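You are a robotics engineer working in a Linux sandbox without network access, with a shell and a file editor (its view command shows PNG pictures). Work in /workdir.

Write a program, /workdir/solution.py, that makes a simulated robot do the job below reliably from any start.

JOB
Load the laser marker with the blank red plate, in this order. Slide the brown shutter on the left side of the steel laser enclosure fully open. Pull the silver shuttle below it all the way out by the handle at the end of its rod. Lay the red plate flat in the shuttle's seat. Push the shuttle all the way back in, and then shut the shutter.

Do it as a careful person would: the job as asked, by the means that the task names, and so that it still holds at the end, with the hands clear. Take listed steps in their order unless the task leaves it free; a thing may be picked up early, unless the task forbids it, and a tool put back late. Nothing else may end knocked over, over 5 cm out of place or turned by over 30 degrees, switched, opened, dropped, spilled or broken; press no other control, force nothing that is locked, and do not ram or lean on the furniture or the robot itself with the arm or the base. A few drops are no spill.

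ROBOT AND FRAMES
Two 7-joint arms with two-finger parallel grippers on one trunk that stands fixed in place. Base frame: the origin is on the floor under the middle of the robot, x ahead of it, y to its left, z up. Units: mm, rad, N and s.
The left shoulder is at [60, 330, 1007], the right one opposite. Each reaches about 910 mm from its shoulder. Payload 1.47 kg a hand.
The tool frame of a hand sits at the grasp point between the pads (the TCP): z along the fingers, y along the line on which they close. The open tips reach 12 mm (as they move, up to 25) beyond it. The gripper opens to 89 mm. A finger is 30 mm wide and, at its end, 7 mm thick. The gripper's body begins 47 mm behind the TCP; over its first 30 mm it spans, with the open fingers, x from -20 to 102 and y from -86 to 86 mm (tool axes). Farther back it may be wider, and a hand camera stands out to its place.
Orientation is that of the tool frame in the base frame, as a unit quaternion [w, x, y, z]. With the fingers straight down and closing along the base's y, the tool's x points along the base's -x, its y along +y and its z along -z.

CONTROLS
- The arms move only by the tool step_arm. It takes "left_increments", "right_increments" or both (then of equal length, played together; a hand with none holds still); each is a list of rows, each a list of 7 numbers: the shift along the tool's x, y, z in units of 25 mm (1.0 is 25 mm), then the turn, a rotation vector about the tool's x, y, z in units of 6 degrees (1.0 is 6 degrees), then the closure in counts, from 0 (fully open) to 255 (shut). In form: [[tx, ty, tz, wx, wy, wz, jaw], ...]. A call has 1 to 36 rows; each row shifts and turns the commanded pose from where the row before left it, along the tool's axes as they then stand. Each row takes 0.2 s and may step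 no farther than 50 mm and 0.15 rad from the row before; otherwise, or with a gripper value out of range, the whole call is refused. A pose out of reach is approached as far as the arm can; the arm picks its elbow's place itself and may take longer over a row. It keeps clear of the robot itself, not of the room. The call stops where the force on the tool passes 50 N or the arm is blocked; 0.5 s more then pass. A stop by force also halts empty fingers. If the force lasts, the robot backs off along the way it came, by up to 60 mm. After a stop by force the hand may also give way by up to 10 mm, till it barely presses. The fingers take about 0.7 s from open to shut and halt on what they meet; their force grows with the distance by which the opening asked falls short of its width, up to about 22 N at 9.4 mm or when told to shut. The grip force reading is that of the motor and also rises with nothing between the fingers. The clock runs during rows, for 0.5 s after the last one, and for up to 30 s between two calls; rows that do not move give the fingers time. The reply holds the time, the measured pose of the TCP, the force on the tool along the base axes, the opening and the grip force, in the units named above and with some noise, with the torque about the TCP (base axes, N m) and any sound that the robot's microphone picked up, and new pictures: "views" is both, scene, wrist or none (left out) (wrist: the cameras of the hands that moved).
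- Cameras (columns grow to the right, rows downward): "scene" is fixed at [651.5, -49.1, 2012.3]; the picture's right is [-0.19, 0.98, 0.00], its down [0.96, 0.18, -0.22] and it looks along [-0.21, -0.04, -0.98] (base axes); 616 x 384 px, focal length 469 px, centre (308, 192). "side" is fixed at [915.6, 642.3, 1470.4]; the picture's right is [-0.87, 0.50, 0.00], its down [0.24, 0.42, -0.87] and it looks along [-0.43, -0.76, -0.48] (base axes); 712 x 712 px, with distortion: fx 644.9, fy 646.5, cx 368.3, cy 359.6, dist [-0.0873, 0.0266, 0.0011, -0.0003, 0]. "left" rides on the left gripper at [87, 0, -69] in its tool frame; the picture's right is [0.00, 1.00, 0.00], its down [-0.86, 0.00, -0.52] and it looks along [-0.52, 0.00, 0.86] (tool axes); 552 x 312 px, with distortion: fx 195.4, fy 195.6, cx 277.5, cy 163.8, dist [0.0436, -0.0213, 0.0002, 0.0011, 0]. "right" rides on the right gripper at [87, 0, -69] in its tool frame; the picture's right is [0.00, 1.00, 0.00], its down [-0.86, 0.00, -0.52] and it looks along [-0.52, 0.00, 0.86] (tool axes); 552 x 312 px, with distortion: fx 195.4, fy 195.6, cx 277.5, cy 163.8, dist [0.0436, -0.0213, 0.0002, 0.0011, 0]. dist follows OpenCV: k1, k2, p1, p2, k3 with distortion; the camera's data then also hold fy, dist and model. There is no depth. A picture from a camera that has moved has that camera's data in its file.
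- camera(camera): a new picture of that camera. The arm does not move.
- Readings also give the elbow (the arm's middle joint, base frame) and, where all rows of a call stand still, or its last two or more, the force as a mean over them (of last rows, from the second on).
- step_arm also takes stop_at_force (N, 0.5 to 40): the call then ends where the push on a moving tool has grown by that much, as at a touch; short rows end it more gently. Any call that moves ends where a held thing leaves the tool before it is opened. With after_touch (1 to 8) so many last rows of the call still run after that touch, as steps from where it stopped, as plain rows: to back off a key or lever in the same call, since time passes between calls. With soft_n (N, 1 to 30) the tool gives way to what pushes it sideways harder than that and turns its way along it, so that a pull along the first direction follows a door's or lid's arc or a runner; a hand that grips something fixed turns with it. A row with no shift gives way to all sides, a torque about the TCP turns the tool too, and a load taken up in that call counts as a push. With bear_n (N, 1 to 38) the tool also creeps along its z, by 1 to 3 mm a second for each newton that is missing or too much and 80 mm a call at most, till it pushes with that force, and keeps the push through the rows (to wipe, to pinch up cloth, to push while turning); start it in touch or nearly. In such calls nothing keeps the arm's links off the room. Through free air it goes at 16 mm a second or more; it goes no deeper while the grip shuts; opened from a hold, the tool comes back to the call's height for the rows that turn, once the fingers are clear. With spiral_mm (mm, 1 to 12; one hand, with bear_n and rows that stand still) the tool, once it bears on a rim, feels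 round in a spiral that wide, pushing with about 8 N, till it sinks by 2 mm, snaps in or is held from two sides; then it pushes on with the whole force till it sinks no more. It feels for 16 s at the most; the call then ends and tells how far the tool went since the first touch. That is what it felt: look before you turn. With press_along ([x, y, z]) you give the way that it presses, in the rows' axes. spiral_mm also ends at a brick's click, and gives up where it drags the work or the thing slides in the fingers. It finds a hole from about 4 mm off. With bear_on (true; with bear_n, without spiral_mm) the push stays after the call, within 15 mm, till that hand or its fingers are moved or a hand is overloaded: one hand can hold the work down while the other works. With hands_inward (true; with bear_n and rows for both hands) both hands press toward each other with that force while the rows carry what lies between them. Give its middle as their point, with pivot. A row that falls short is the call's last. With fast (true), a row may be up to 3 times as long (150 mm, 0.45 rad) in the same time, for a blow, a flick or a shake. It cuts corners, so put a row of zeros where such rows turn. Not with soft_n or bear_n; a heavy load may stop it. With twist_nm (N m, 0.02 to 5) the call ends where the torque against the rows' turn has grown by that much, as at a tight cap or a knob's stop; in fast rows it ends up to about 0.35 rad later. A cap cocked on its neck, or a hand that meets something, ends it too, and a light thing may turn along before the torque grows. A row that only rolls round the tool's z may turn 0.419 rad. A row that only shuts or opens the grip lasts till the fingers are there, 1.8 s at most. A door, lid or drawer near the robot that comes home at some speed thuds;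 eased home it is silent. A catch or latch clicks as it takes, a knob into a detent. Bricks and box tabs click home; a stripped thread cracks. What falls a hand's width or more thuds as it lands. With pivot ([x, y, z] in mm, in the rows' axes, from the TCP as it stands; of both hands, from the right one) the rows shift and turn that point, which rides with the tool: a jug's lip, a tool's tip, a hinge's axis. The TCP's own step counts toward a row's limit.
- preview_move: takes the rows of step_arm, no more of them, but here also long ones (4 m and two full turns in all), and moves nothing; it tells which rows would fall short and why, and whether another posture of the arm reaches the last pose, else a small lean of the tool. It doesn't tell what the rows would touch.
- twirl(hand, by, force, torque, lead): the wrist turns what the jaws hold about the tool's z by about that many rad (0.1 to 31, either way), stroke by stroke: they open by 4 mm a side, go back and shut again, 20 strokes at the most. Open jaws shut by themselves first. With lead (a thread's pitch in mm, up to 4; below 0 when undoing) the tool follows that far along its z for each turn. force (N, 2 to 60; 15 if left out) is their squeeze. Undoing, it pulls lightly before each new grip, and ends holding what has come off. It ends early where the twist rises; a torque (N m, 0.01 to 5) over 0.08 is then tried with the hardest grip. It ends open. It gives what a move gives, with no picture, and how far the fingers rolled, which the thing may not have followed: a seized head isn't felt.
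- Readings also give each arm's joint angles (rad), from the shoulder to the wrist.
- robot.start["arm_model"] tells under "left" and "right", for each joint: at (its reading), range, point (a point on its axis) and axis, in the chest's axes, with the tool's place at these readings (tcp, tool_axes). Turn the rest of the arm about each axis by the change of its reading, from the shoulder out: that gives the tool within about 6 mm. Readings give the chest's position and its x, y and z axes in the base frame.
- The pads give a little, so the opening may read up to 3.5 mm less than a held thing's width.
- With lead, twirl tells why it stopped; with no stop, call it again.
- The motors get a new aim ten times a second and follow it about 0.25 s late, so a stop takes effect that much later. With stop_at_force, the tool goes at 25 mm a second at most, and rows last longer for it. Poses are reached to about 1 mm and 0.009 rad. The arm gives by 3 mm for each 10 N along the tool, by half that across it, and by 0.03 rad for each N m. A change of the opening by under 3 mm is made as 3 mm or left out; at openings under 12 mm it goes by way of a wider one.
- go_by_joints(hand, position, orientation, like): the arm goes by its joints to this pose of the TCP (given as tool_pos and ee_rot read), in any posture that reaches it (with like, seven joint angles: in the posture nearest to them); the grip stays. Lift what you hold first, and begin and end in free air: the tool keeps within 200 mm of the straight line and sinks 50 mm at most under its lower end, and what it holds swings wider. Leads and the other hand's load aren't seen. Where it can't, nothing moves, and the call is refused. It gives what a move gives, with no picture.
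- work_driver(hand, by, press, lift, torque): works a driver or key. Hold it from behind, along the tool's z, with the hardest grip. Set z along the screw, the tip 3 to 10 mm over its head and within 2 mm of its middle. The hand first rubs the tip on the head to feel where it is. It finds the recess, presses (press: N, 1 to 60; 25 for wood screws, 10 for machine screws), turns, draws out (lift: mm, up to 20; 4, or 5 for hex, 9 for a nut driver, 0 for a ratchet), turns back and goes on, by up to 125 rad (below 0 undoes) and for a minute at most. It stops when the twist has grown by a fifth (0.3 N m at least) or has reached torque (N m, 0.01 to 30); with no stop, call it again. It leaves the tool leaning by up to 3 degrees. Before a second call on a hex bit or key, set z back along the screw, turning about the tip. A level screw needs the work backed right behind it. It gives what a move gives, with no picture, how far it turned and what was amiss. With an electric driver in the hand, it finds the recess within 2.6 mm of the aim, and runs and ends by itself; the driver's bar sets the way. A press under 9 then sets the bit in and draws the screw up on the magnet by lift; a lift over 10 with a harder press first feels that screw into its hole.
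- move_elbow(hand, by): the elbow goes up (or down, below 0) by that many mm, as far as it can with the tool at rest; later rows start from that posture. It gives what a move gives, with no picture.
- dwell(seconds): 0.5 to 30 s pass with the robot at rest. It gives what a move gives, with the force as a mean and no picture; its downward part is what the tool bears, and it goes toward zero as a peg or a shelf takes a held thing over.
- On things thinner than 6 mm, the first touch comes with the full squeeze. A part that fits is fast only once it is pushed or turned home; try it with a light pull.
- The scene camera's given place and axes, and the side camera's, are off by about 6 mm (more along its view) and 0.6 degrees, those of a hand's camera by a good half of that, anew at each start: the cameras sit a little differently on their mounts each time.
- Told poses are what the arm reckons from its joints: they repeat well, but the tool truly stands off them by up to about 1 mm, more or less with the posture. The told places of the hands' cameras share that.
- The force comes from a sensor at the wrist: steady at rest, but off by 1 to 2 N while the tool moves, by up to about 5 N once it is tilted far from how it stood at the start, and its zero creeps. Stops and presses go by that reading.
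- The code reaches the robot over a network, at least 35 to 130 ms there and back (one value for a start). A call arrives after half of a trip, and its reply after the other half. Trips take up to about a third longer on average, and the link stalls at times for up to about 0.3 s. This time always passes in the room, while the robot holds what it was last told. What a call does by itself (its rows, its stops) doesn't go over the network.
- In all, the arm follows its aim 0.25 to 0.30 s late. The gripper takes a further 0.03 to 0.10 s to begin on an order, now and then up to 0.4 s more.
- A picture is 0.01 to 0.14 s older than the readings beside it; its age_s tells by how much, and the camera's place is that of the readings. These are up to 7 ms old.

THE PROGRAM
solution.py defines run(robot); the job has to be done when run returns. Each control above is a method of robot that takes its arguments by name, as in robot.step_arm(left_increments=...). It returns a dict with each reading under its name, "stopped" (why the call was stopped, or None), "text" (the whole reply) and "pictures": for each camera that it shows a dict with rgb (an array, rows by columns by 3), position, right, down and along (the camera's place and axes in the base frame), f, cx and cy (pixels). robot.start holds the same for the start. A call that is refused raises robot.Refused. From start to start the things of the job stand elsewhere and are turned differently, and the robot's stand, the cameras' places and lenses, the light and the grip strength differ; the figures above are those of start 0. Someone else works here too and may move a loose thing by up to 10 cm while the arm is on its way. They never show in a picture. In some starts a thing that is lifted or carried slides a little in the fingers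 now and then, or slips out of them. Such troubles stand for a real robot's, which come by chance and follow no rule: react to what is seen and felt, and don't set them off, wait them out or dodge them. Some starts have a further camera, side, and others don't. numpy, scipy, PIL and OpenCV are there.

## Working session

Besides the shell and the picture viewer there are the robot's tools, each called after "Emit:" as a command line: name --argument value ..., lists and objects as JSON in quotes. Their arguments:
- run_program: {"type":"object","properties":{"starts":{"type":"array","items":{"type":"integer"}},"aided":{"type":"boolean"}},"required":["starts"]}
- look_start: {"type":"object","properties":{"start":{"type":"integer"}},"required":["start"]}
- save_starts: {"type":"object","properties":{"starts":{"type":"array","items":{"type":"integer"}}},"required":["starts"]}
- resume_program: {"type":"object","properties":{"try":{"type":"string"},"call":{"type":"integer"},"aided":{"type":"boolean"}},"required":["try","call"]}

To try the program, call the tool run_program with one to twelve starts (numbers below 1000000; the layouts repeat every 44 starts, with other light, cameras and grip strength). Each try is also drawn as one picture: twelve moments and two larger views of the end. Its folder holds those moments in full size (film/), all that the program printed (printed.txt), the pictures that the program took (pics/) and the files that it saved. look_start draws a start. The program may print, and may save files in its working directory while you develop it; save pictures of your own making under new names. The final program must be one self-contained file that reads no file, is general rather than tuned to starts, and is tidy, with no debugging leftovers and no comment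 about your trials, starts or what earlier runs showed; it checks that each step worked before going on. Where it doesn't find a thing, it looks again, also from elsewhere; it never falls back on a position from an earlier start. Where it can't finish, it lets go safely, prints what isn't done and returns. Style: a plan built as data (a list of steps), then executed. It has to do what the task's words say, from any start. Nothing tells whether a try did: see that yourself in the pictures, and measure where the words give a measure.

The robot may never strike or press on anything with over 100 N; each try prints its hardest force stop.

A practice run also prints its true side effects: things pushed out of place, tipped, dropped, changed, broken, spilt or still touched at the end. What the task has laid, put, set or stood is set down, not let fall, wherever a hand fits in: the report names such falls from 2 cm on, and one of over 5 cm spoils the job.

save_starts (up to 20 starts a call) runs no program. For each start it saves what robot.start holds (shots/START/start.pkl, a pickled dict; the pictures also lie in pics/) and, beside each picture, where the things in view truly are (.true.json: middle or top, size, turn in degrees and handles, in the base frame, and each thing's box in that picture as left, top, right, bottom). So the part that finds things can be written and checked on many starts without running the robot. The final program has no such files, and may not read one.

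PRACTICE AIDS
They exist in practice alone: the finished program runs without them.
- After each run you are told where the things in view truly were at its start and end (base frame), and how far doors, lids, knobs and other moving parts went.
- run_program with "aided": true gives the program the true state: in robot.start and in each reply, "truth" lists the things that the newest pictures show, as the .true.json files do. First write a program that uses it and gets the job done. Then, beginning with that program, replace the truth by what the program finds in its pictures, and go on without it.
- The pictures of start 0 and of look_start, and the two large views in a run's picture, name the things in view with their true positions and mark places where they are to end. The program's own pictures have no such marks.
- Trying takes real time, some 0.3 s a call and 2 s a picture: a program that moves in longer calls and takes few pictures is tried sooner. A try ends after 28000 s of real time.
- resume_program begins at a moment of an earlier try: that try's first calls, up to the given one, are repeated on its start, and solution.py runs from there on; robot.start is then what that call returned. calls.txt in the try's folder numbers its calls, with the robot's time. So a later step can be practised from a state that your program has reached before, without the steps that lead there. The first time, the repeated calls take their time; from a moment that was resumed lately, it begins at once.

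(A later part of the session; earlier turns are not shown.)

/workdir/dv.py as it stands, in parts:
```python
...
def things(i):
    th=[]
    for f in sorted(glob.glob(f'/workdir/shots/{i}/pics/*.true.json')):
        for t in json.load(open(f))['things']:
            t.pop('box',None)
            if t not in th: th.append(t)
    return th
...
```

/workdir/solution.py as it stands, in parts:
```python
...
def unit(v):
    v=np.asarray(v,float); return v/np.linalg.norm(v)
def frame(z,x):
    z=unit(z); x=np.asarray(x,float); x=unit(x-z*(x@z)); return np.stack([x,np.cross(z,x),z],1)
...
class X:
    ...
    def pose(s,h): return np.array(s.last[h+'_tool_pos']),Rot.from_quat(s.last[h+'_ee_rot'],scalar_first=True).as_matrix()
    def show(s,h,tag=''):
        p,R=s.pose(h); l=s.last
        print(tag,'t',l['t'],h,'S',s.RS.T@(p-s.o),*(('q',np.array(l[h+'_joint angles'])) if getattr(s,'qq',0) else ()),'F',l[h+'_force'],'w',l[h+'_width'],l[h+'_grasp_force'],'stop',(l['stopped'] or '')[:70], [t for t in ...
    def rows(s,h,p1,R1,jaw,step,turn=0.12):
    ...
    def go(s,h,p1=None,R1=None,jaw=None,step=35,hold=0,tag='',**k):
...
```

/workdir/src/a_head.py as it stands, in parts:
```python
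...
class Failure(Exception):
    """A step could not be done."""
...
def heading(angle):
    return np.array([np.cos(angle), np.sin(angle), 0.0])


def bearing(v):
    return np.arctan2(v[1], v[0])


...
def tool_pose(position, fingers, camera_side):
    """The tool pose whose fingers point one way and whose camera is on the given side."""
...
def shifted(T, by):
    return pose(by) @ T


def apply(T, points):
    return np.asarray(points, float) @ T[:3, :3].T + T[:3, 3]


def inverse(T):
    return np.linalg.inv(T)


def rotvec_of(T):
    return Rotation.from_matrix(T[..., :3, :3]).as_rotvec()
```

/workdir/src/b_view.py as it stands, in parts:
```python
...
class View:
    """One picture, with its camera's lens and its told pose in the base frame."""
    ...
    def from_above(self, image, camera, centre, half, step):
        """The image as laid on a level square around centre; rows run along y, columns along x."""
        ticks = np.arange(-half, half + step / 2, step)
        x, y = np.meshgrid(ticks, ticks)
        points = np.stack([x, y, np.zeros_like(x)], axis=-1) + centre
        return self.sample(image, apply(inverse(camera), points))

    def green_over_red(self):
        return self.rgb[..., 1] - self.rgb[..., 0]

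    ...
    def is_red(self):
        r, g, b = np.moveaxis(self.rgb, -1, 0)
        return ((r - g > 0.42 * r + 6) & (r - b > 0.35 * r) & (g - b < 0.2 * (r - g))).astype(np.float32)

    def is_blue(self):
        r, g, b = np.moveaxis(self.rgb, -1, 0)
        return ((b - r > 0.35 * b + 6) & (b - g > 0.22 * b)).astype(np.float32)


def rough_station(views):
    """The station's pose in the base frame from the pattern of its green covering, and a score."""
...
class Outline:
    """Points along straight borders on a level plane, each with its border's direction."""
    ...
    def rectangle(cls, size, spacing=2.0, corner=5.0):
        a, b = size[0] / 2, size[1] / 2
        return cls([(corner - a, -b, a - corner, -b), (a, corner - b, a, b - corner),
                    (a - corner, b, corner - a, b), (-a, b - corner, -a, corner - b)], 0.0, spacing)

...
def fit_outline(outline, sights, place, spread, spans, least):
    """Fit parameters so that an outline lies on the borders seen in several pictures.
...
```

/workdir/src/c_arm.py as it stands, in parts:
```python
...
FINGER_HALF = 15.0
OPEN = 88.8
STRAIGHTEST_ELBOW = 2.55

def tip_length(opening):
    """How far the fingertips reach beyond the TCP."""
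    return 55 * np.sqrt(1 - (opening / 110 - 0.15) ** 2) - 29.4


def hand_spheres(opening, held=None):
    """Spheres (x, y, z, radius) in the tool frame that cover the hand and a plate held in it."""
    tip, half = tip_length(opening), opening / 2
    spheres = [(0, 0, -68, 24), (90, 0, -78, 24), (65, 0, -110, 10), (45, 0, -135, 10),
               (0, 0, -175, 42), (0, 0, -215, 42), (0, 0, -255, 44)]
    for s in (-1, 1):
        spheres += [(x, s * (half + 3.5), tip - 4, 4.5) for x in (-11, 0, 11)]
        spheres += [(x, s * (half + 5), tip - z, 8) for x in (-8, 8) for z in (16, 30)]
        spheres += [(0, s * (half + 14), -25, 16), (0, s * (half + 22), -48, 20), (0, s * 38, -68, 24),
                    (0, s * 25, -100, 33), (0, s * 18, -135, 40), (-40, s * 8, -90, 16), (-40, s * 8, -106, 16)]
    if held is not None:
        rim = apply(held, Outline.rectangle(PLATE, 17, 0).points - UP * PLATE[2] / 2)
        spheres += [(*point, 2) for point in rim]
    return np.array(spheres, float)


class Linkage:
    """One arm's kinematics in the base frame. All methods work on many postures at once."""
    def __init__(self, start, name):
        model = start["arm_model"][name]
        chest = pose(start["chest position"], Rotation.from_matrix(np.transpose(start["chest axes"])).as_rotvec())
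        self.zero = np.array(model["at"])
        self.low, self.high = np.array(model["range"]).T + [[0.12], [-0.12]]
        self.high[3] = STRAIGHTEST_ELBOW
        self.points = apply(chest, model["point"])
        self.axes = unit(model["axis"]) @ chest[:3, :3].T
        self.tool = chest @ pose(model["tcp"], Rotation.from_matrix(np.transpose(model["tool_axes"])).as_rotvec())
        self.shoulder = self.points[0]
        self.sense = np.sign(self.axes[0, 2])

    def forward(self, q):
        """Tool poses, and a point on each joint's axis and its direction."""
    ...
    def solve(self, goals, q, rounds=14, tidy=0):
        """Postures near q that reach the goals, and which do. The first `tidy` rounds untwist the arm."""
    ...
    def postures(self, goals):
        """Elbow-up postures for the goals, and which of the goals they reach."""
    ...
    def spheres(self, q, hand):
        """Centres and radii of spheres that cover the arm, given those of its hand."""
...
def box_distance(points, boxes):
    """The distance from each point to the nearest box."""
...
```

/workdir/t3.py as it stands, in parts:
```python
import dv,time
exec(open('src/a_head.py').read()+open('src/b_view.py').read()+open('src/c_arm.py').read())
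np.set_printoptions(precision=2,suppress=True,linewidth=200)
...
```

```bash
cd /workdir && python3 - <<'E'
s=open('src/c_arm.py').read()
s=s.replace("STRAIGHTEST_ELBOW = 2.55","STRAIGHTEST_ELBOW = 0.58").replace("self.high[3] = STRAIGHTEST_ELBOW","self.low[3] = STRAIGHTEST_ELBOW")
s=s.replace("Outline.rectangle(PLATE, 17, 0).points - UP * PLATE[2] / 2","Outline.rectangle(PLATE, 17, 0).points - UP")
open('src/c_arm.py','w').write(s)
s=open('src/b_view.py').read()
s+='''def coloured_patch(view, mask, camera, half, step, within=None):
    """The largest patch of a mask as laid on the plane z = 0: its pose and its size, or None."""
    laid = np.nan_to_num(view.from_above(mask, camera, np.zeros(3), half, step)) > 0.5
    if within is not None:
        ticks = np.arange(laid.shape[0]) * step - half
        laid &= ((ticks > within[0]) & (ticks < within[1])) & ((ticks > within[2]) & (ticks < within[3]))[:, None]
    reach = np.ones((int(24 / step) | 1,) * 2, np.uint8)
    count, labels = cv2.connectedComponents(cv2.dilate(laid.astype(np.uint8), reach))
    areas = np.bincount(labels[laid], minlength=count) * step ** 2
    if areas.max() < 0.2 * PLATE[0] * PLATE[1]:
        return None
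    points = np.argwhere(laid & (labels == areas.argmax()))[:, ::-1] * step - half
    centre, size, angle = cv2.minAreaRect(points.astype(np.float32))
    yaw = np.radians(angle + 90 * (size[0] < size[1]))
    return pose([*centre, 0], UP * yaw), np.array([max(size), min(size)]) + step


def fit_plate(view, camera, guess, spread, spans=(9, 5, 3, 3)):
    """The red plate's pose near a guess, from its edges; None unless all four of them are confirmed.

    A plate's frame lies in the middle of its top face, with x along its length.
    """
    outline = Outline.rectangle(PLATE)
    eye = (inverse(guess) @ camera)[:3, 3]
    flank_shows = ((eye - outline.points) * np.cross(UP, outline.along)).sum(axis=1) < 0
    outline.points[flank_shows, 2] -= PLATE[2]
    in_camera = inverse(camera) @ guess
    x, confirmed = fit_outline(outline, [(view, -view.green_over_red())],
                               lambda x, _: in_camera @ pose(x[:3], x[3:]), spread, spans, 3.0)
    sides = [outline.along @ heading(a) > 0.9 for a in np.arange(4) * np.pi / 2]
    if min(confirmed[0, side].mean() for side in sides) < 0.15 or confirmed.mean() < 0.4:
        return None
    return guess @ pose(x[:3], x[3:])


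'''
open('src/b_view.py','w').write(s)
E
cat > src/d_move.py <<'E'
# ---------------------------------------------------------------- moving

ROWS_A_CALL = 36
ROW_TURN = 0.11
TRAVEL_PACE = 32.0
TRAVEL_MARGIN = 18.0


class Cell:
    """The robot, its latest readings, and what is known of the room."""

    def __init__(self, robot):
        self.robot = robot
        self.readings = dict(robot.start)
        self.station = None
        self.shutter = self.shuttle = 0.0
        self.plate = self.blue_plate = self.seat = self.worker = None
        self.arms = [Arm(self, name) for name in ("left", "right")]

    def call(self, control, **arguments):
        reply = getattr(self.robot, control)(**arguments)
        self.readings.update(reply)
        return reply

    def look(self, camera):
        return View(self.call("camera", camera=camera)["pictures"][camera])

    def fixed_cameras(self):
        return [name for name in ("scene", "side") if name in self.robot.start["pictures"]]

    def distance(self, points, shuttle=None):
        """The distance from points to the nearest thing of the room, with the shuttle as it is or as given."""
        shuttle = self.shuttle if shuttle is None else shuttle
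        boxes = np.vstack([FIXED_BOXES, np.add(SHUTTER_BOXES, [0, 0, 0, 0, self.shutter, self.shutter]),
                           np.add(SHUTTLE_BOXES, [0, 0, shuttle, shuttle, 0, 0])])
        nearest = box_distance(points, boxes)
        if self.blue_plate is not None:
            a, b = PLATE[:2] / 2
            box = np.array([[-a, a, -b, b, -PLATE[2], 5]])
            nearest = np.minimum(nearest, box_distance(apply(inverse(self.blue_plate), points), box))
        return nearest


class Arm:
    """One arm with its hand and its camera."""

    def __init__(self, cell, name):
        self.cell, self.name = cell, name
        self.linkage = Linkage(cell.robot.start, name)
        self.aim = self.told()
        self.opening = OPEN
        self.held = None
        self.mount = np.eye(4)

    def read(self, what):
        return np.array(self.cell.readings[f"{self.name}_{what}"], float)

    def told(self):
        """The measured tool pose in the base frame."""
        return pose(self.read("tool_pos"), Rotation.from_quat(np.roll(self.read("ee_rot"), -1)).as_rotvec())

    def tool(self):
        return inverse(self.cell.station) @ self.told()

    def aimed(self):
        return inverse(self.cell.station) @ self.aim

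    def shoulder(self):
        return apply(inverse(self.cell.station), self.linkage.shoulder)

    def camera(self, view):
        return inverse(self.cell.station) @ view.pose @ self.mount

    def look(self):
        view = self.cell.look(self.name)
        return view, self.camera(view)

    def clearance(self, q, opening=None, held=None, shuttle=None):
        """For each posture, the room left between this arm and all else."""
        if opening is None:
            opening, held = self.read("width"), self.held
        centres, radii = self.linkage.spheres(q, hand_spheres(opening, held))
        room = (self.cell.distance(apply(inverse(self.cell.station), centres), shuttle) - radii).min(axis=1)
        other = next(arm for arm in self.cell.arms if arm is not self)
        its_centres, its_radii = other.linkage.spheres(other.read("joint angles"), hand_spheres(OPEN))
        for centre, radius in zip(its_centres[0], its_radii):
            if radius > 20:
                room = np.minimum(room, (np.linalg.norm(centres - centre, axis=2) - radii - radius).min(axis=1))
        return room

    def assess(self, poses, **state):
        """The postures for tool poses and the room left in each; far below zero where out of reach."""
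        q, reached = self.linkage.postures(self.cell.station @ np.array(poses))
        room = np.full(len(q), -1000.0)
        if reached.any():
            room[reached] = self.clearance(q[reached], **state)
        return q, room

    def follow(self, goals, **options):
        """Go through poses given in the base frame, one a row. Tells whether the robot stopped early."""
        jaw = int(np.clip(round((OPEN - self.opening) / 0.35), 0, 255)) if self.opening else 255
        stopped = False
        for first in range(0, len(goals), ROWS_A_CALL):
            part = np.array([self.aim, *goals[first:first + ROWS_A_CALL]])
            steps = inverse(part[:-1]) @ part[1:]
            rows = np.hstack([steps[:, :3, 3] / 25, np.degrees(rotvec_of(steps)) / 6]).tolist()
            increments = {f"{self.name}_increments": [row + [jaw] for row in rows]}
            stopped = bool(self.cell.call("step_arm", **increments, **options)["stopped"])
            self.aim = self.told() if stopped else part[-1]
            if stopped:
                break
        if self.held is not None and self.read("width") < PLATE[1] - 10:
            self.held = None
            raise Failure("the plate left the fingers")
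        return stopped

    def line(self, goal, pace):
        """Poses in the base frame on the straight way from the commanded pose to a goal."""
        step = inverse(self.aimed()) @ goal
        shift, turn = step[:3, 3], rotvec_of(step)
        count = int(max(np.linalg.norm(shift) / pace, np.linalg.norm(turn) / ROW_TURN)) + 1
        return [self.aim @ pose(shift * k / count, turn * k / count) for k in range(1, count + 1)]

    def run_through(self, goals, **options):
        if self.follow(goals, **options):
            raise Failure(f"the {self.name} arm met something on its way")
        if np.linalg.norm((self.told() - self.aim)[:3, 3]) > 8:
            raise Failure(f"the {self.name} arm fell short of its goal")

    def move(self, goal, pace=12.0, **options):
        self.run_through(self.line(goal, pace), **options)

    def feel(self, goal, force, pace=1.0):
        """Go straight toward a goal until the push grows by a force. Tells whether it did."""
        return self.follow(self.line(goal, pace), stop_at_force=force)

    def grip(self, opening):
        """Set the fingers to an opening, or shut them with 0. Gives the opening that they reach."""
        if opening:
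            self.held = None
        self.opening = opening
        self.follow([self.aim] * 2)
        for _ in range(2):
            if opening and abs(self.read("width") - opening) > 3:
                self.follow([self.aim] * 3)
        return float(self.read("width"))

    def stretch(self, q0, q1, margin):
        """Poses on a way between two postures on which the TCP goes straight, or None if it is not free."""
        ends = self.linkage.forward([q0, q1])[0][:, :3, 3]
        count = int(max(np.linalg.norm(ends[1] - ends[0]) / 14, np.abs(q1 - q0).max() / 0.08)) + 2
        q = np.linspace(q0, q1, count)
        goals = self.linkage.forward(q)[0]
        goals[:, :3, 3] = np.linspace(*ends, count)
        q, reached = self.linkage.solve(goals, q)
        if not reached.all() or np.abs(np.diff(q, axis=0)).max() > 0.25 or self.clearance(q).min() < margin:
            return None
        return goals

    def route(self, q0, q1, rise):
        """Free stretches from one posture to another, by way of up to two others at most `rise` higher."""
        margin = min(TRAVEL_MARGIN, self.clearance([q0, q1]).min() - 2)
        direct = self.stretch(q0, q1, margin)
        if direct is not None:
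            return [direct]
        chance = np.random.default_rng(0)
        ends = self.linkage.forward([q0, q1])[0][:, :3, 3]
        share = np.clip(chance.uniform(-0.3, 1.3, (400, 1)), 0, 1)
        q = q0 + share * (q1 - q0)
        goals = self.linkage.forward(q)[0]
        aside = chance.normal(0, 1, (400, 3)) * chance.uniform(15, 170, (400, 1))
        aside[:, 2] = chance.uniform(0, rise, 400)
        goals[:, :3, 3] = ends[0] + share * (ends[1] - ends[0]) + aside
        q, reached = self.linkage.solve(goals, q)
        room = self.clearance(q)
        length = np.linalg.norm(goals[:, None, :3, 3] - ends, axis=2).sum(axis=1)
        order = [k for k in np.argsort(length - 3 * np.minimum(room, 45)) if reached[k] and room[k] > margin + 3]
        openings, closings = [], []
        for k in order[:40] + order[40::6]:
            first, last = self.stretch(q0, q[k], margin), self.stretch(q[k], q1, margin)
            if first is not None and last is not None:
                return [first, last]
            openings += [(q[k], first)] * (first is not None)
            closings += [(q[k], last)] * (last is not None)
        for (a, first), (b, last) in itertools.product(openings[::3], closings[::3]):
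            middle = self.stretch(a, b, margin)
            if middle is not None:
                return [first, middle, last]
        raise Failure(f"there is no free way for the {self.name} arm")

    def travel(self, goal):
        """Go to a pose through free air, round whatever is in the way; with the plate, keep low."""
        q, room = self.assess([goal])
        if room[0] < 0:
            raise Failure(f"the {self.name} arm has no room at its goal")
        carrying = self.held is not None
        stretches = self.route(self.read("joint angles"), q[0], 50 if carrying else 250)
        stretches[-1][-1] = self.cell.station @ goal
        for poses in stretches:
            self.run_through(paced([self.aim, *poses[1:]], TRAVEL_PACE / (2 if carrying else 1)))


def paced(poses, pace):
    """The way through closely spaced poses, cut into rows of even effort that start and end gently."""
    poses = np.array(poses)
    steps = inverse(poses[:-1]) @ poses[1:]
    turns = rotvec_of(steps)
    effort = np.maximum(np.linalg.norm(steps[:, :3, 3], axis=1) / pace, np.linalg.norm(turns, axis=1) / ROW_TURN)
    effort = np.r_[0, np.cumsum(effort + 1e-6)]
    sizes = np.r_[0.5, np.ones(int(effort[-1])), 0.5]
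    marks = np.interp(np.cumsum(sizes) / sizes.sum() * effort[-1], effort, np.arange(len(poses)))
    index = np.minimum(marks.astype(int), len(steps) - 1)
    return [poses[k] @ pose(steps[k, :3, 3] * f, turns[k] * f) for k, f in zip(index, marks - index)]


E
cat > src/e_station.py <<'E'
# ---------------------------------------------------------------- finding the station

AHEAD = np.array([0.0, 1.0, 0.0])
SURVEY = [((-140, 150, 1130), 90), ((-130, 50, 1060), 150), ((-80, 40, 1040), 30), ((-70, 40, 1030), 90)]
SHUTTER_HAND = tool_pose(SHUTTER_GRIP, heading(np.radians(-40)), AHEAD)
SHUTTLE_HAND = tool_pose(SHUTTLE_GRIP, (0, -0.26, -0.97), AHEAD)


def leaned(arm, poses, pivots=None):
    """The poses, tipped about the station's y axis as little as the arm's reach asks for."""
    pivots = [T[:3, 3] for T in poses] if pivots is None else pivots
    outward = AHEAD * np.sign(arm.shoulder()[0])
    for angle in np.radians([0, 2, 4, 6, 8, 11, 14, 18, 23, 30]):
        tipped = [pose(p, outward * angle) @ shifted(T, -p) for T, p in zip(poses, pivots)]
        q, reached = arm.linkage.postures(arm.cell.station @ np.array(tipped))
        if reached.all() and q[:, 3].min() > STRAIGHTEST_ELBOW + 0.06:
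            return tipped
    raise Failure(f"the {arm.name} arm does not reach far enough")


def park(arm):
    """Take a hand high up and out to its own side."""
    side = 1 if arm.name == "left" else -1
    ways = [heading(side * np.radians(angle)) for angle in (50, 30, 70, 10, 90)]
    spots = [arm.linkage.shoulder + 270 * way + 290 * UP for way in ways]
    poses = [inverse(arm.cell.station) @ tool_pose(spot, -UP, heading(bearing(way) + np.pi / 2))
             for spot, way in zip(spots, ways)]
    goal = poses[np.argmax(np.minimum(arm.assess(poses)[1], 70))]
    if np.linalg.norm((arm.tool() - goal)[:3, 3]) > 20:
        arm.travel(goal)


def park_hands(cell):
    for arm in cell.arms:
        park(arm)


def glance_round(cell):
    """Pictures from all cameras, and from the hands' again after they have rolled a little."""
    views = [cell.look(name) for name in cell.fixed_cameras()]
    for arm in cell.arms:
        views.append(cell.look(arm.name))
        roll = -np.sign(arm.read("joint angles")[6]) * arm.linkage.sense
        arm.run_through([arm.aim @ pose(rotvec=UP * roll * ROW_TURN * k) for k in range(1, 8)])
        views.append(cell.look(arm.name))
    return views


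def spot_station(cell):
    """Find the station to a few centimetres, and choose the arm that works it."""
    views = [View(picture) for picture in cell.robot.start["pictures"].values()]
    for _ in range(3):
        station, score = rough_station(views)
        if score > 0.62:
            cell.station = station
            cell.worker = min(cell.arms, key=lambda arm: np.linalg.norm(arm.shoulder()[:2]))
            return
        views += glance_round(cell)
    raise Failure("the laser marker is not in sight")


def survey_station(cell):
    """Measure the station's place, and how the working hand's camera sits, from several close views."""
    arm = cell.worker
    outline = Outline(GREEN_BORDERS, TABLE, 4.0)
    sights = []
    for position, azimuth in SURVEY:
        arm.travel(leaned(arm, [tool_pose(position, -UP, heading(np.radians(azimuth)))])[0])
        view = cell.look(arm.name)
        sights.append((view, view.green_over_red()))
        first = len(sights) == 1
        if first:
            cell.station = rough_station([view])[0] if agree(rough_station([view])[0], cell.station) else cell.station

        def place(x, view, station=cell.station):
            return inverse(view.pose @ pose(x[3:6], x[6:])) @ station @ pose([x[0], x[1], 0], UP * x[2])

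        spread = [20, 20, 0.03] + [3] * 3 + [0.006] * 3
        x, confirmed = fit_outline(outline, sights, place, spread, (20, 10, 5, 4) if first else (8, 4, 4), 3.0)
        if confirmed[0].mean() < 0.4:
            raise Failure("the borders of the covering do not show where they should")
        cell.station = cell.station @ pose([x[0], x[1], 0], UP * x[2])
        arm.mount = pose(x[3:6], x[6:])


def agree(a, b):
    return np.linalg.norm((a - b)[:3, 3]) < 60 and np.linalg.norm(rotvec_of(inverse(a) @ b)) < 0.1


# ---------------------------------------------------------------- shutter and shuttle

HANDLE_OPENING = 46.0
HANDLE_WIDTH = (17.0, 27.0)


def take_handle(arm, grip, stand_off):
    arm.grip(HANDLE_OPENING)
    arm.travel(stand_off)
    arm.move(grip, stop_at_force=8)
    if not HANDLE_WIDTH[0] < arm.grip(0) < HANDLE_WIDTH[1]:
        raise Failure("the handle is not between the fingers")


def slide_to_stop(arm, grip, way, end):
    """Move a held handle along its way until it meets its stop near `end`. Gives how far along it is."""
    for force in (12, 20):
        arm.feel(shifted(grip, way * end), force, pace=10)
        along = (arm.tool() - grip)[:3, 3] @ way
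        if abs(along - end) < 12:
            break
    return along


def slide_shutter(cell, height):
    arm = cell.worker
    sense = 1 if height else -1
    grip = shifted(SHUTTER_HAND, UP * cell.shutter)
    back = -55 * SHUTTER_HAND[:3, 2]
    take_handle(arm, grip, shifted(grip, back))
    along = slide_to_stop(arm, SHUTTER_HAND, UP, height + 8 * sense)
    arrived = sense * (along - height) > -3
    if not arrived:
        arm.feel(shifted(SHUTTER_HAND, -8 * UP), 8, pace=10)
    cell.shutter = height if arrived else 0.0
    arm.grip(HANDLE_OPENING)
    arm.move(shifted(arm.aimed(), back))
    if not arrived:
        raise Failure(f"the shutter stuck {abs(along - height):.0f} mm before its stop")


def slide_shuttle(cell, out):
    arm = cell.worker
    sense = 1 if out else -1
    above = np.array([0.0, 14.0, 48.0]) + unit(arm.shoulder() * [1, 0, 0]) * 4
    home = leaned(arm, [shifted(SHUTTLE_HAND, AHEAD * y + extra)
                        for y in (0, SHUTTLE_TRAVEL) for extra in (np.zeros(3), above)])[0]
    grip = shifted(home, AHEAD * cell.shuttle)
    back = -50 * home[:3, 2]
    take_handle(arm, grip, shifted(grip, back))
    along = slide_to_stop(arm, home, AHEAD, out + 9 * sense)
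    arrived = sense * (along - out) > -4
    cell.shuttle = out if arrived else along
    arm.grip(HANDLE_OPENING)
    arm.move(shifted(arm.aimed(), back))
    if not arrived:
        raise Failure(f"the shuttle stuck {abs(along - out):.0f} mm before its stop")


E
cat > src/f_plate.py <<'E'
# ---------------------------------------------------------------- finding the plates

BENCH = (-440, 300, -100, 640)
ON_TABLE = pose(UP * (TABLE + PLATE[2]))
FLAT = [10, 10, 0.01, 1e-4, 1e-4, 0.2]
FREE = [10, 10, 6, 0.1, 0.1, 0.2]


def plate_on_table(view, mask, camera, within=BENCH):
    """A plate's rough pose, taking it to lie on the table, and whether its size bears that out."""
    patch = coloured_patch(view, mask, inverse(ON_TABLE) @ camera, 640.0, 2.0, within)
    if patch is None:
        return None, False
    return ON_TABLE @ patch[0], bool((np.abs(patch[1] - PLATE[:2]) < 12).all())


def note_blue_plate(cell, view, camera):
    found, whole = plate_on_table(view, view.is_blue(), camera, (-130, 280, 90, 635))
    if whole:
        cell.blue_plate = found


def see_plate(cell, arm):
    """Look for the red plate from where the hand is. Gives its pose, and whether that is exact."""
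    view, camera = arm.look()
    note_blue_plate(cell, view, camera)
    rough, whole = plate_on_table(view, view.is_red(), camera)
    if rough is None:
        return None, False
    exact = fit_plate(view, camera, rough, FLAT) if whole else None
    return (rough, False) if exact is None else (exact, True)


def find_plate(cell):
    """Find the red plate with any camera, clearing the view and looking from the hands if need be."""
    for attempt in range(2):
        for name in cell.fixed_cameras():
            view = cell.look(name)
            camera = inverse(cell.station) @ view.pose
            if cell.blue_plate is None:
                note_blue_plate(cell, view, camera)
            found, whole = plate_on_table(view, view.is_red(), camera)
            if whole:
                cell.plate = found
                return
        park_hands(cell)
    raise Failure("the red plate is not in sight")


# ---------------------------------------------------------------- handling the plate

PINCH_OPENING = 66.0
NEAR = 8.0
LOADING_GRIPS = [(end, 0, offset) for end in (1, -1) for offset in (22, 32)]
RELAY_GRIPS = [(end, lean, offset) for end in (1, -1) for lean in (0, -10, 10, -20, 20, 30, 40, 50)
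               for offset in (0, -18, 18, -32)]


def seen_from_end(plate, end):
    return plate if end > 0 else plate @ pose(rotvec=UP * np.pi)


def pinch_pose(plate, grip):
    """The tool pose that pinches a plate across its width, with the fingertips level with its underside.

    A grip is the end that the camera is at, the degrees by which the fingers lean toward that end,
    and how far toward it they touch.
    """
    end, lean, offset = grip
    T = tool_pose((0, 0, 0), (np.sin(np.radians(lean)), 0, -np.cos(np.radians(lean))), (1, 0, 0))
    lowest = apply(T, [-FINGER_HALF * np.sign(lean), 0, tip_length(PLATE[1])])
    return seen_from_end(plate, end) @ shifted(T, [offset, 0, -PLATE[2]] - lowest)


def hover(arm, T):
    """The pose from which the hand comes down to one at the table: higher, and nearer to the shoulder."""
    return shifted(T, 45 * UP + 18 * unit((arm.shoulder() - T[:3, 3]) * [1, 1, 0]))


def effort(arm, poses, opening, held=None, shuttle=None):
    """How awkward it is to work at each pose at the table; infinite where it cannot be done."""
    state = dict(opening=opening, held=held, shuttle=shuttle)
    q, room = arm.assess([shifted(T, UP * NEAR) for T in poses], **state)
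    cost = (40 * np.maximum(0.9 - q[:, 3], 0) + 30 * np.maximum(np.abs(q[:, 6]) - 2.4, 0)
            + 8 * np.abs(q[:, 4]) + np.where(room > 4, 0, np.inf))
    fit = np.flatnonzero(np.isfinite(cost))
    if len(fit):
        room = arm.assess([hover(arm, poses[k]) for k in fit], **state)[1]
        cost[fit] += np.where(room > 10, np.maximum(30 - room, 0), np.inf)
    return cost


def loading_effort(cell, plates):
    """For each plate pose and each loading grip, the effort to take it once the shuttle is out."""
    poses = [pinch_pose(plate, grip) for plate in plates for grip in LOADING_GRIPS]
    cost = effort(cell.worker, poses, PINCH_OPENING, shuttle=SHUTTLE_TRAVEL)
    cost += [4 * (1 - T[1, 0]) for T in poses]
    return cost.reshape(len(plates), -1) + [0.3 * grip[2] for grip in LOADING_GRIPS]


def relay_pinches(cell):
    """The ways in which either arm can pinch the plate where it lies, the easiest first."""
    options = []
    for arm in cell.arms:
        cost = effort(arm, [pinch_pose(cell.plate, grip) for grip in RELAY_GRIPS], PINCH_OPENING)
        options += [(c + abs(grip[1]) + 0.3 * abs(grip[2]) + 8 * (arm is not cell.worker), arm, grip)
                    for c, grip in zip(cost, RELAY_GRIPS) if np.isfinite(c)]
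    return [option[1:] for option in sorted(options, key=lambda option: option[0])]


def handover_spot(cell, arm, held, start):
    """Where an arm can set the plate down so that the working hand can load it; None if nowhere."""
    spots = [pose((x, y, TABLE + PLATE[2]), UP * np.radians(yaw))
             for x in range(-180, 61, 40) for y in range(170, 411, 40) for yaw in range(0, 360, 30)]
    rim = Outline.rectangle(PLATE + 40, 15, 0).points + UP * 6
    spots = [spot for spot, room in zip(spots, cell.distance(np.array([apply(spot, rim) for spot in spots])))
             if room.min() > 4]
    cost = effort(arm, [spot @ inverse(held) for spot in spots], PINCH_OPENING)
    spots, cost = [spot for spot, c in zip(spots, cost) if np.isfinite(c)], cost[np.isfinite(cost)]
    if not spots:
        return None
    cost += 2 * loading_effort(cell, spots).min(axis=1)
    cost += [0.03 * np.linalg.norm((spot - start)[:3, 3]) + 4 * abs(rotvec_of(inverse(start) @ spot)[2])
             for spot in spots]
    return spots[np.argmin(cost)] if np.isfinite(cost.min()) else None


def same_end(plate, like):
    return seen_from_end(plate, plate[:3, 0] @ like[:3, 0])


def come_down_on(cell, arm, work_pose):
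    """Bring the hand just above work_pose(plate), correcting it by sight on the way. Gives that pose."""
    arm.travel(hover(arm, work_pose(cell.plate)))
    for low in (False, True):
        plate, exact = see_plate(cell, arm)
        if not exact:
            cell.plate = plate
            raise Failure("the plate is not where it was")
        plate, expected = same_end(plate, cell.plate), cell.plate
        cell.plate = plate
        goal = work_pose(plate)
        moved = np.linalg.norm((goal - work_pose(expected))[:3, 3])
        if moved > (4 if low else 40) or not np.isfinite(effort(arm, [goal], arm.opening)[0]):
            raise Replan
        if moved > 6:
            arm.travel(hover(arm, goal))
        arm.move(shifted(goal, UP * NEAR), stop_at_force=6)
    return goal


class Replan(Failure):
    """The plate has turned out to lie elsewhere than the plan assumed."""


def pick_plate(cell, arm, grip):
    arm.grip(PINCH_OPENING)
    goal = come_down_on(cell, arm, lambda plate: pinch_pose(plate, grip))
    growth = (tip_length(PLATE[1]) - tip_length(PINCH_OPENING)) * -goal[2, 2]
    arm.feel(shifted(goal, -UP * (growth + 5)), 2)
    arm.move(shifted(arm.aimed(), UP * (growth - 0.8)))
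    if abs(arm.grip(0) - PLATE[1]) > 4:
        raise Failure("the fingers missed the plate")
    arm.held = inverse(goal) @ seen_from_end(cell.plate, grip[0])
    arm.move(shifted(goal, UP * NEAR), pace=3)
    arm.move(hover(arm, goal), pace=8)


def see_held_plate(arm):
    """Measure how the plate sits in the fingers. Tells whether that could be done."""
    view, camera = arm.look()
    camera = inverse(arm.tool()) @ camera
    patch = coloured_patch(view, view.is_red(), inverse(arm.held) @ camera, 130.0, 1.0)
    if patch is None:
        return False
    held = fit_plate(view, camera, arm.held @ pose([patch[0][0, 3], 0, 0]), FREE)
    if held is not None:
        arm.held = held
    return held is not None


def set_down(arm, goal, opening):
    """Lower the held plate from just above its place until something bears it, and let go."""
    arm.feel(shifted(goal, -UP * 5), 2, pace=0.8)
    if (arm.tool() - goal)[2, 3] > 3:
        arm.feel(shifted(goal, -UP * 2), 6, pace=0.8)
    arm.grip(opening)


def put_on_table(cell, arm, spot):
    goal = spot @ inverse(arm.held)
    arm.travel(hover(arm, goal))
    arm.move(shifted(goal, UP * NEAR), stop_at_force=8)
    set_down(arm, goal, PINCH_OPENING)
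    arm.move(shifted(arm.aimed(), UP * NEAR))
    arm.move(hover(arm, goal))
    cell.plate = spot


def rake_pose(plate, stroke):
    """The pose with the shut fingertips on the table just outside an edge of the plate.

    A stroke is the edge's quarter, where along it the fingers are, their lean, and which way they lean.
    """
    quarter, offset, lean, toward = stroke
    edge = plate @ pose(rotvec=UP * quarter * np.pi / 2)
    tips = apply(edge, [PLATE[quarter % 2] / 2 + 9, offset, -PLATE[2]])
    T = tool_pose((0, 0, 0), heading(toward) * np.sin(lean) - UP * np.cos(lean), heading(toward))
    return shifted(T, tips - apply(T, [-FINGER_HALF, 0, tip_length(0)]))


def rake_plate(cell):
    """Draw the plate a little toward the robot with the shut fingertips behind its far edge."""
    options = []
    for arm in cell.arms:
        outward = unit((cell.plate[:3, 3] - arm.shoulder()) * [1, 1, 0])
        for quarter in range(4):
            normal = heading(bearing(cell.plate[:3, 0]) + quarter * np.pi / 2)
            if normal @ outward < 0.2:
                continue
            strokes = [(quarter, offset, np.radians(lean), bearing(normal + mix * outward))
                       for offset in ((-38, -20, 0, 20, 38) if quarter % 2 else (0,))
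                       for lean in (0, 15, 30, 40, 47, 54) for mix in (0, 1)]
            poses = [rake_pose(cell.plate, stroke) for stroke in strokes]
            cost = effort(arm, poses, 0) + effort(arm, [shifted(T, -RAKE * normal) for T in poses], 0)
            options += [(c + np.degrees(s[2]) - 40 * normal @ outward, arm, s, normal) for c, s in zip(cost, strokes)]
    cost, arm, stroke, normal = min(options, key=lambda option: option[0])
    if not np.isfinite(cost):
        raise Failure("no hand can get at the plate")
    clear_for(cell, arm)
    arm.grip(0)
    goal = come_down_on(cell, arm, lambda plate: rake_pose(plate, stroke))
    arm.feel(shifted(goal, -UP * 6), 2)
    start = arm.aimed()
    arm.follow(arm.line(shifted(start, -RAKE * normal), 4), bear_n=5, press_along=(-start[2, :3]).tolist())
    arm.aim = arm.told()
    arm.move(shifted(arm.aimed(), 3 * normal + 20 * UP), pace=6)
    arm.move(shifted(arm.aimed(), 25 * UP))
    cell.plate = see_plate(cell, arm)[0]


RAKE = 60.0


def clear_for(cell, arm):
    park(next(other for other in cell.arms if other is not arm))


def bring_plate_near(cell):
    """Unless the working hand can take the plate where it lies, move it to where it can."""
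    for _ in range(10):
        if cell.plate is None:
            find_plate(cell)
        if np.isfinite(loading_effort(cell, [cell.plate]).min()):
            return
        try:
            for arm, grip in relay_pinches(cell)[:6]:
                start = seen_from_end(cell.plate, grip[0])
                spot = handover_spot(cell, arm, inverse(pinch_pose(cell.plate, grip)) @ start, start)
                if spot is not None:
                    clear_for(cell, arm)
                    pick_plate(cell, arm, grip)
                    put_on_table(cell, arm, spot)
                    break
            else:
                rake_plate(cell)
        except Replan:
            back_off(cell)
    raise Failure("the plate is still out of the working hand's reach")


def back_off(cell):
    """Let go of whatever is held, on the table if it is the plate, and lift low hands."""
    for arm in cell.arms:
        if arm.clearance(arm.read("joint angles"))[0] < 12:
            if arm.opening == 0 and arm.read("width") > 5:
                arm.grip(min(arm.read("width") + 16, OPEN))
            arm.move(arm.aimed() @ pose(-UP * 40), stop_at_force=10)


def seat_pose(cell):
    return pose(SEAT + UP * PLATE[2], UP * np.pi / 2)


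def load_plate(cell):
    arm = cell.worker
    cell.plate = None
    for _ in range(5):
        bring_plate_near(cell)
        clear_for(cell, arm)
        try:
            pick_plate(cell, arm, LOADING_GRIPS[np.argmin(loading_effort(cell, [cell.plate])[0])])
            break
        except Replan:
            back_off(cell)
    see_held_plate(arm)

    def seat_poses():
        ups = [np.array([0, 28, 28.0]), np.array([0, 10, 10.0]), UP * 6, UP * 0]
        seat = seat_pose(cell)
        return leaned(arm, [shifted(seat @ inverse(arm.held), up) for up in ups], [seat[:3, 3] + up for up in ups])

    arm.travel(seat_poses()[0])
    see_held_plate(arm)
    arm.move(seat_poses()[1], stop_at_force=5)
    arm.move(seat_poses()[2], pace=4, stop_at_force=5)
    for _ in range(3):
        see_held_plate(arm)
        miss = (seat_poses()[2] - arm.tool())[:3, 3] * [1, 1, 0]
        if np.linalg.norm(miss) < 0.7:
            break
        arm.move(shifted(arm.aimed(), miss))
    goal = shifted(arm.aimed(), -UP * 6)
    set_down(arm, goal, 61)
    arm.move(shifted(arm.aimed(), UP * 8), pace=4)
    arm.move(shifted(arm.aimed(), [0, 16, 10]))
    view, camera = arm.look()
    cell.plate = fit_plate(view, camera, seat_pose(cell), FREE)
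    arm.move(shifted(arm.aimed(), [0, 14, 15]))


E
cat > src/g_plan.py <<'E'
# ---------------------------------------------------------------- the plan

PLAN = [
    ("spot the laser marker", spot_station, ()),
    ("take the hands out of each other's way", lambda cell: clear_for(cell, cell.worker), ()),
    ("measure the laser marker's place", survey_station, ()),
    ("bring the red plate within reach", bring_plate_near, ()),
    ("clear", lambda cell: clear_for(cell, cell.worker), ()),
    ("slide the shutter open", slide_shutter, (SHUTTER_TRAVEL,)),
    ("pull the shuttle out", slide_shuttle, (SHUTTLE_TRAVEL,)),
    ("lay the red plate in the seat", load_plate, ()),
    ("push the shuttle in", slide_shuttle, (0.0,)),
    ("shut the shutter", slide_shutter, (0.0,)),
    ("take the hands clear", park_hands, ()),
]


def run(robot):
    cell = Cell(robot)
    for name, action, arguments in PLAN:
        print(name)
        action(cell, *arguments)
E
cat > src/z_dev.py <<'E'


# ======== development logging
import pickle as _pk, sys as _sys, time as _time
np.set_printoptions(precision=2, suppress=True, linewidth=220)
_call = Cell.call
_shots = []
_log = open('log.txt', 'w')
def _chain():
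    f = _sys._getframe(2); n = []
    while f is not None:
        if f.f_code.co_filename.endswith('solution.py') and f.f_code.co_name not in ('follow', 'run_through', 'run', 'look', '_run', '<lambda>', '<listcomp>'): n.append(f.f_code.co_name)
        f = f.f_back
    return '<'.join(n[:3])
def _say(*a):
    print(*a, file=_log); _log.flush()
def _logged(self, control, **k):
    r = _call(self, control, **k)
    S = inverse(self.station) if self.station is not None else np.eye(4)
    if control == 'camera':
        p = dict(r['pictures'][k['camera']]); arm = next((a for a in self.arms if a.name == k['camera']), None)
        p.update(cam=k['camera'], tag=_chain(), station=self.station, truth=r.get('truth'), mount=arm and arm.mount, tool=arm and arm.told(), held=arm and arm.held, t=r.get('t'), shutter=self.shutter, shuttle=self.shuttle)
        _shots.append(p)
        tr = [(t['name'][-7:], t['now']) if 'now' in t else (apply(S, t['centre']).round(1).tolist(), t['yaw'], t.get('tilt')) for t in r.get('truth') or [] if 'now' in t or t['name'] == 'blank plate']
        _say('  pic', len(_shots) - 1, k['camera'], _chain(), tr or '')
    else:
        for a in self.arms:
            rows = k.get(a.name + '_increments')
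            if rows:
                T = S @ a.told()
                extra = [t for t in r['text'].split('\n') if not t.startswith(('left_', 'right_', 't:', 'chest', 'stopped', 'stops so'))]
                _say('%.1f' % r['t'], a.name[0], _chain(), len(rows), T[:3, 3].round(1), 'q', a.read('joint angles'), 'F', S[:3, :3] @ a.read('force'), 'w', a.read('width'), (r['stopped'] or '')[:75], extra or '')
    return r
Cell.call = _logged
def _spy(name, show):
    f = globals()[name]
    def g(*a, **k):
        t = _time.process_time(); r = f(*a, **k); _say('    ', name, show(r, *a), 'cpu %.1f' % (_time.process_time() - t)); return r
    globals()[name] = g
def _p(T): return None if T is None else (T[:3, 3].round(1), np.degrees([np.arcsin(T[2, 0]), np.arcsin(T[2, 1]), bearing(T[:, 0])]).round(1))
_spy('fit_plate', lambda r, *a: _p(r))
_spy('handover_spot', lambda r, *a: _p(r))
_spy('fit_outline', lambda r, *a: (r[0] * np.where(np.array(a[3]) < 0.5, 57.3, 1), r[1].mean(axis=1)))
_pick = pick_plate
def pick_plate(cell, arm, grip):
    _say('    pick', arm.name, grip, _p(cell.plate), 'blue', _p(cell.blue_plate)); return _pick(cell, arm, grip)
_run = run
_print = print
def print(*a, **k):
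    _print(*a, **k)
    if 'file' not in k: _say('##', *a)
def run(robot):
    try: _run(robot)
    finally: _pk.dump(_shots, open('shots.pkl', 'wb'))
E
cat > build.sh <<'E'
#!/bin/bash
cd /workdir
if [ "$1" = final ]; then cat src/[a-g]_*.py > solution.py; else cat src/[a-g]_*.py src/z_dev.py > solution.py; fi
cat src/[a-g]_*.py > sol.py
python3 -c "import ast;ast.parse(open('solution.py').read())"
E
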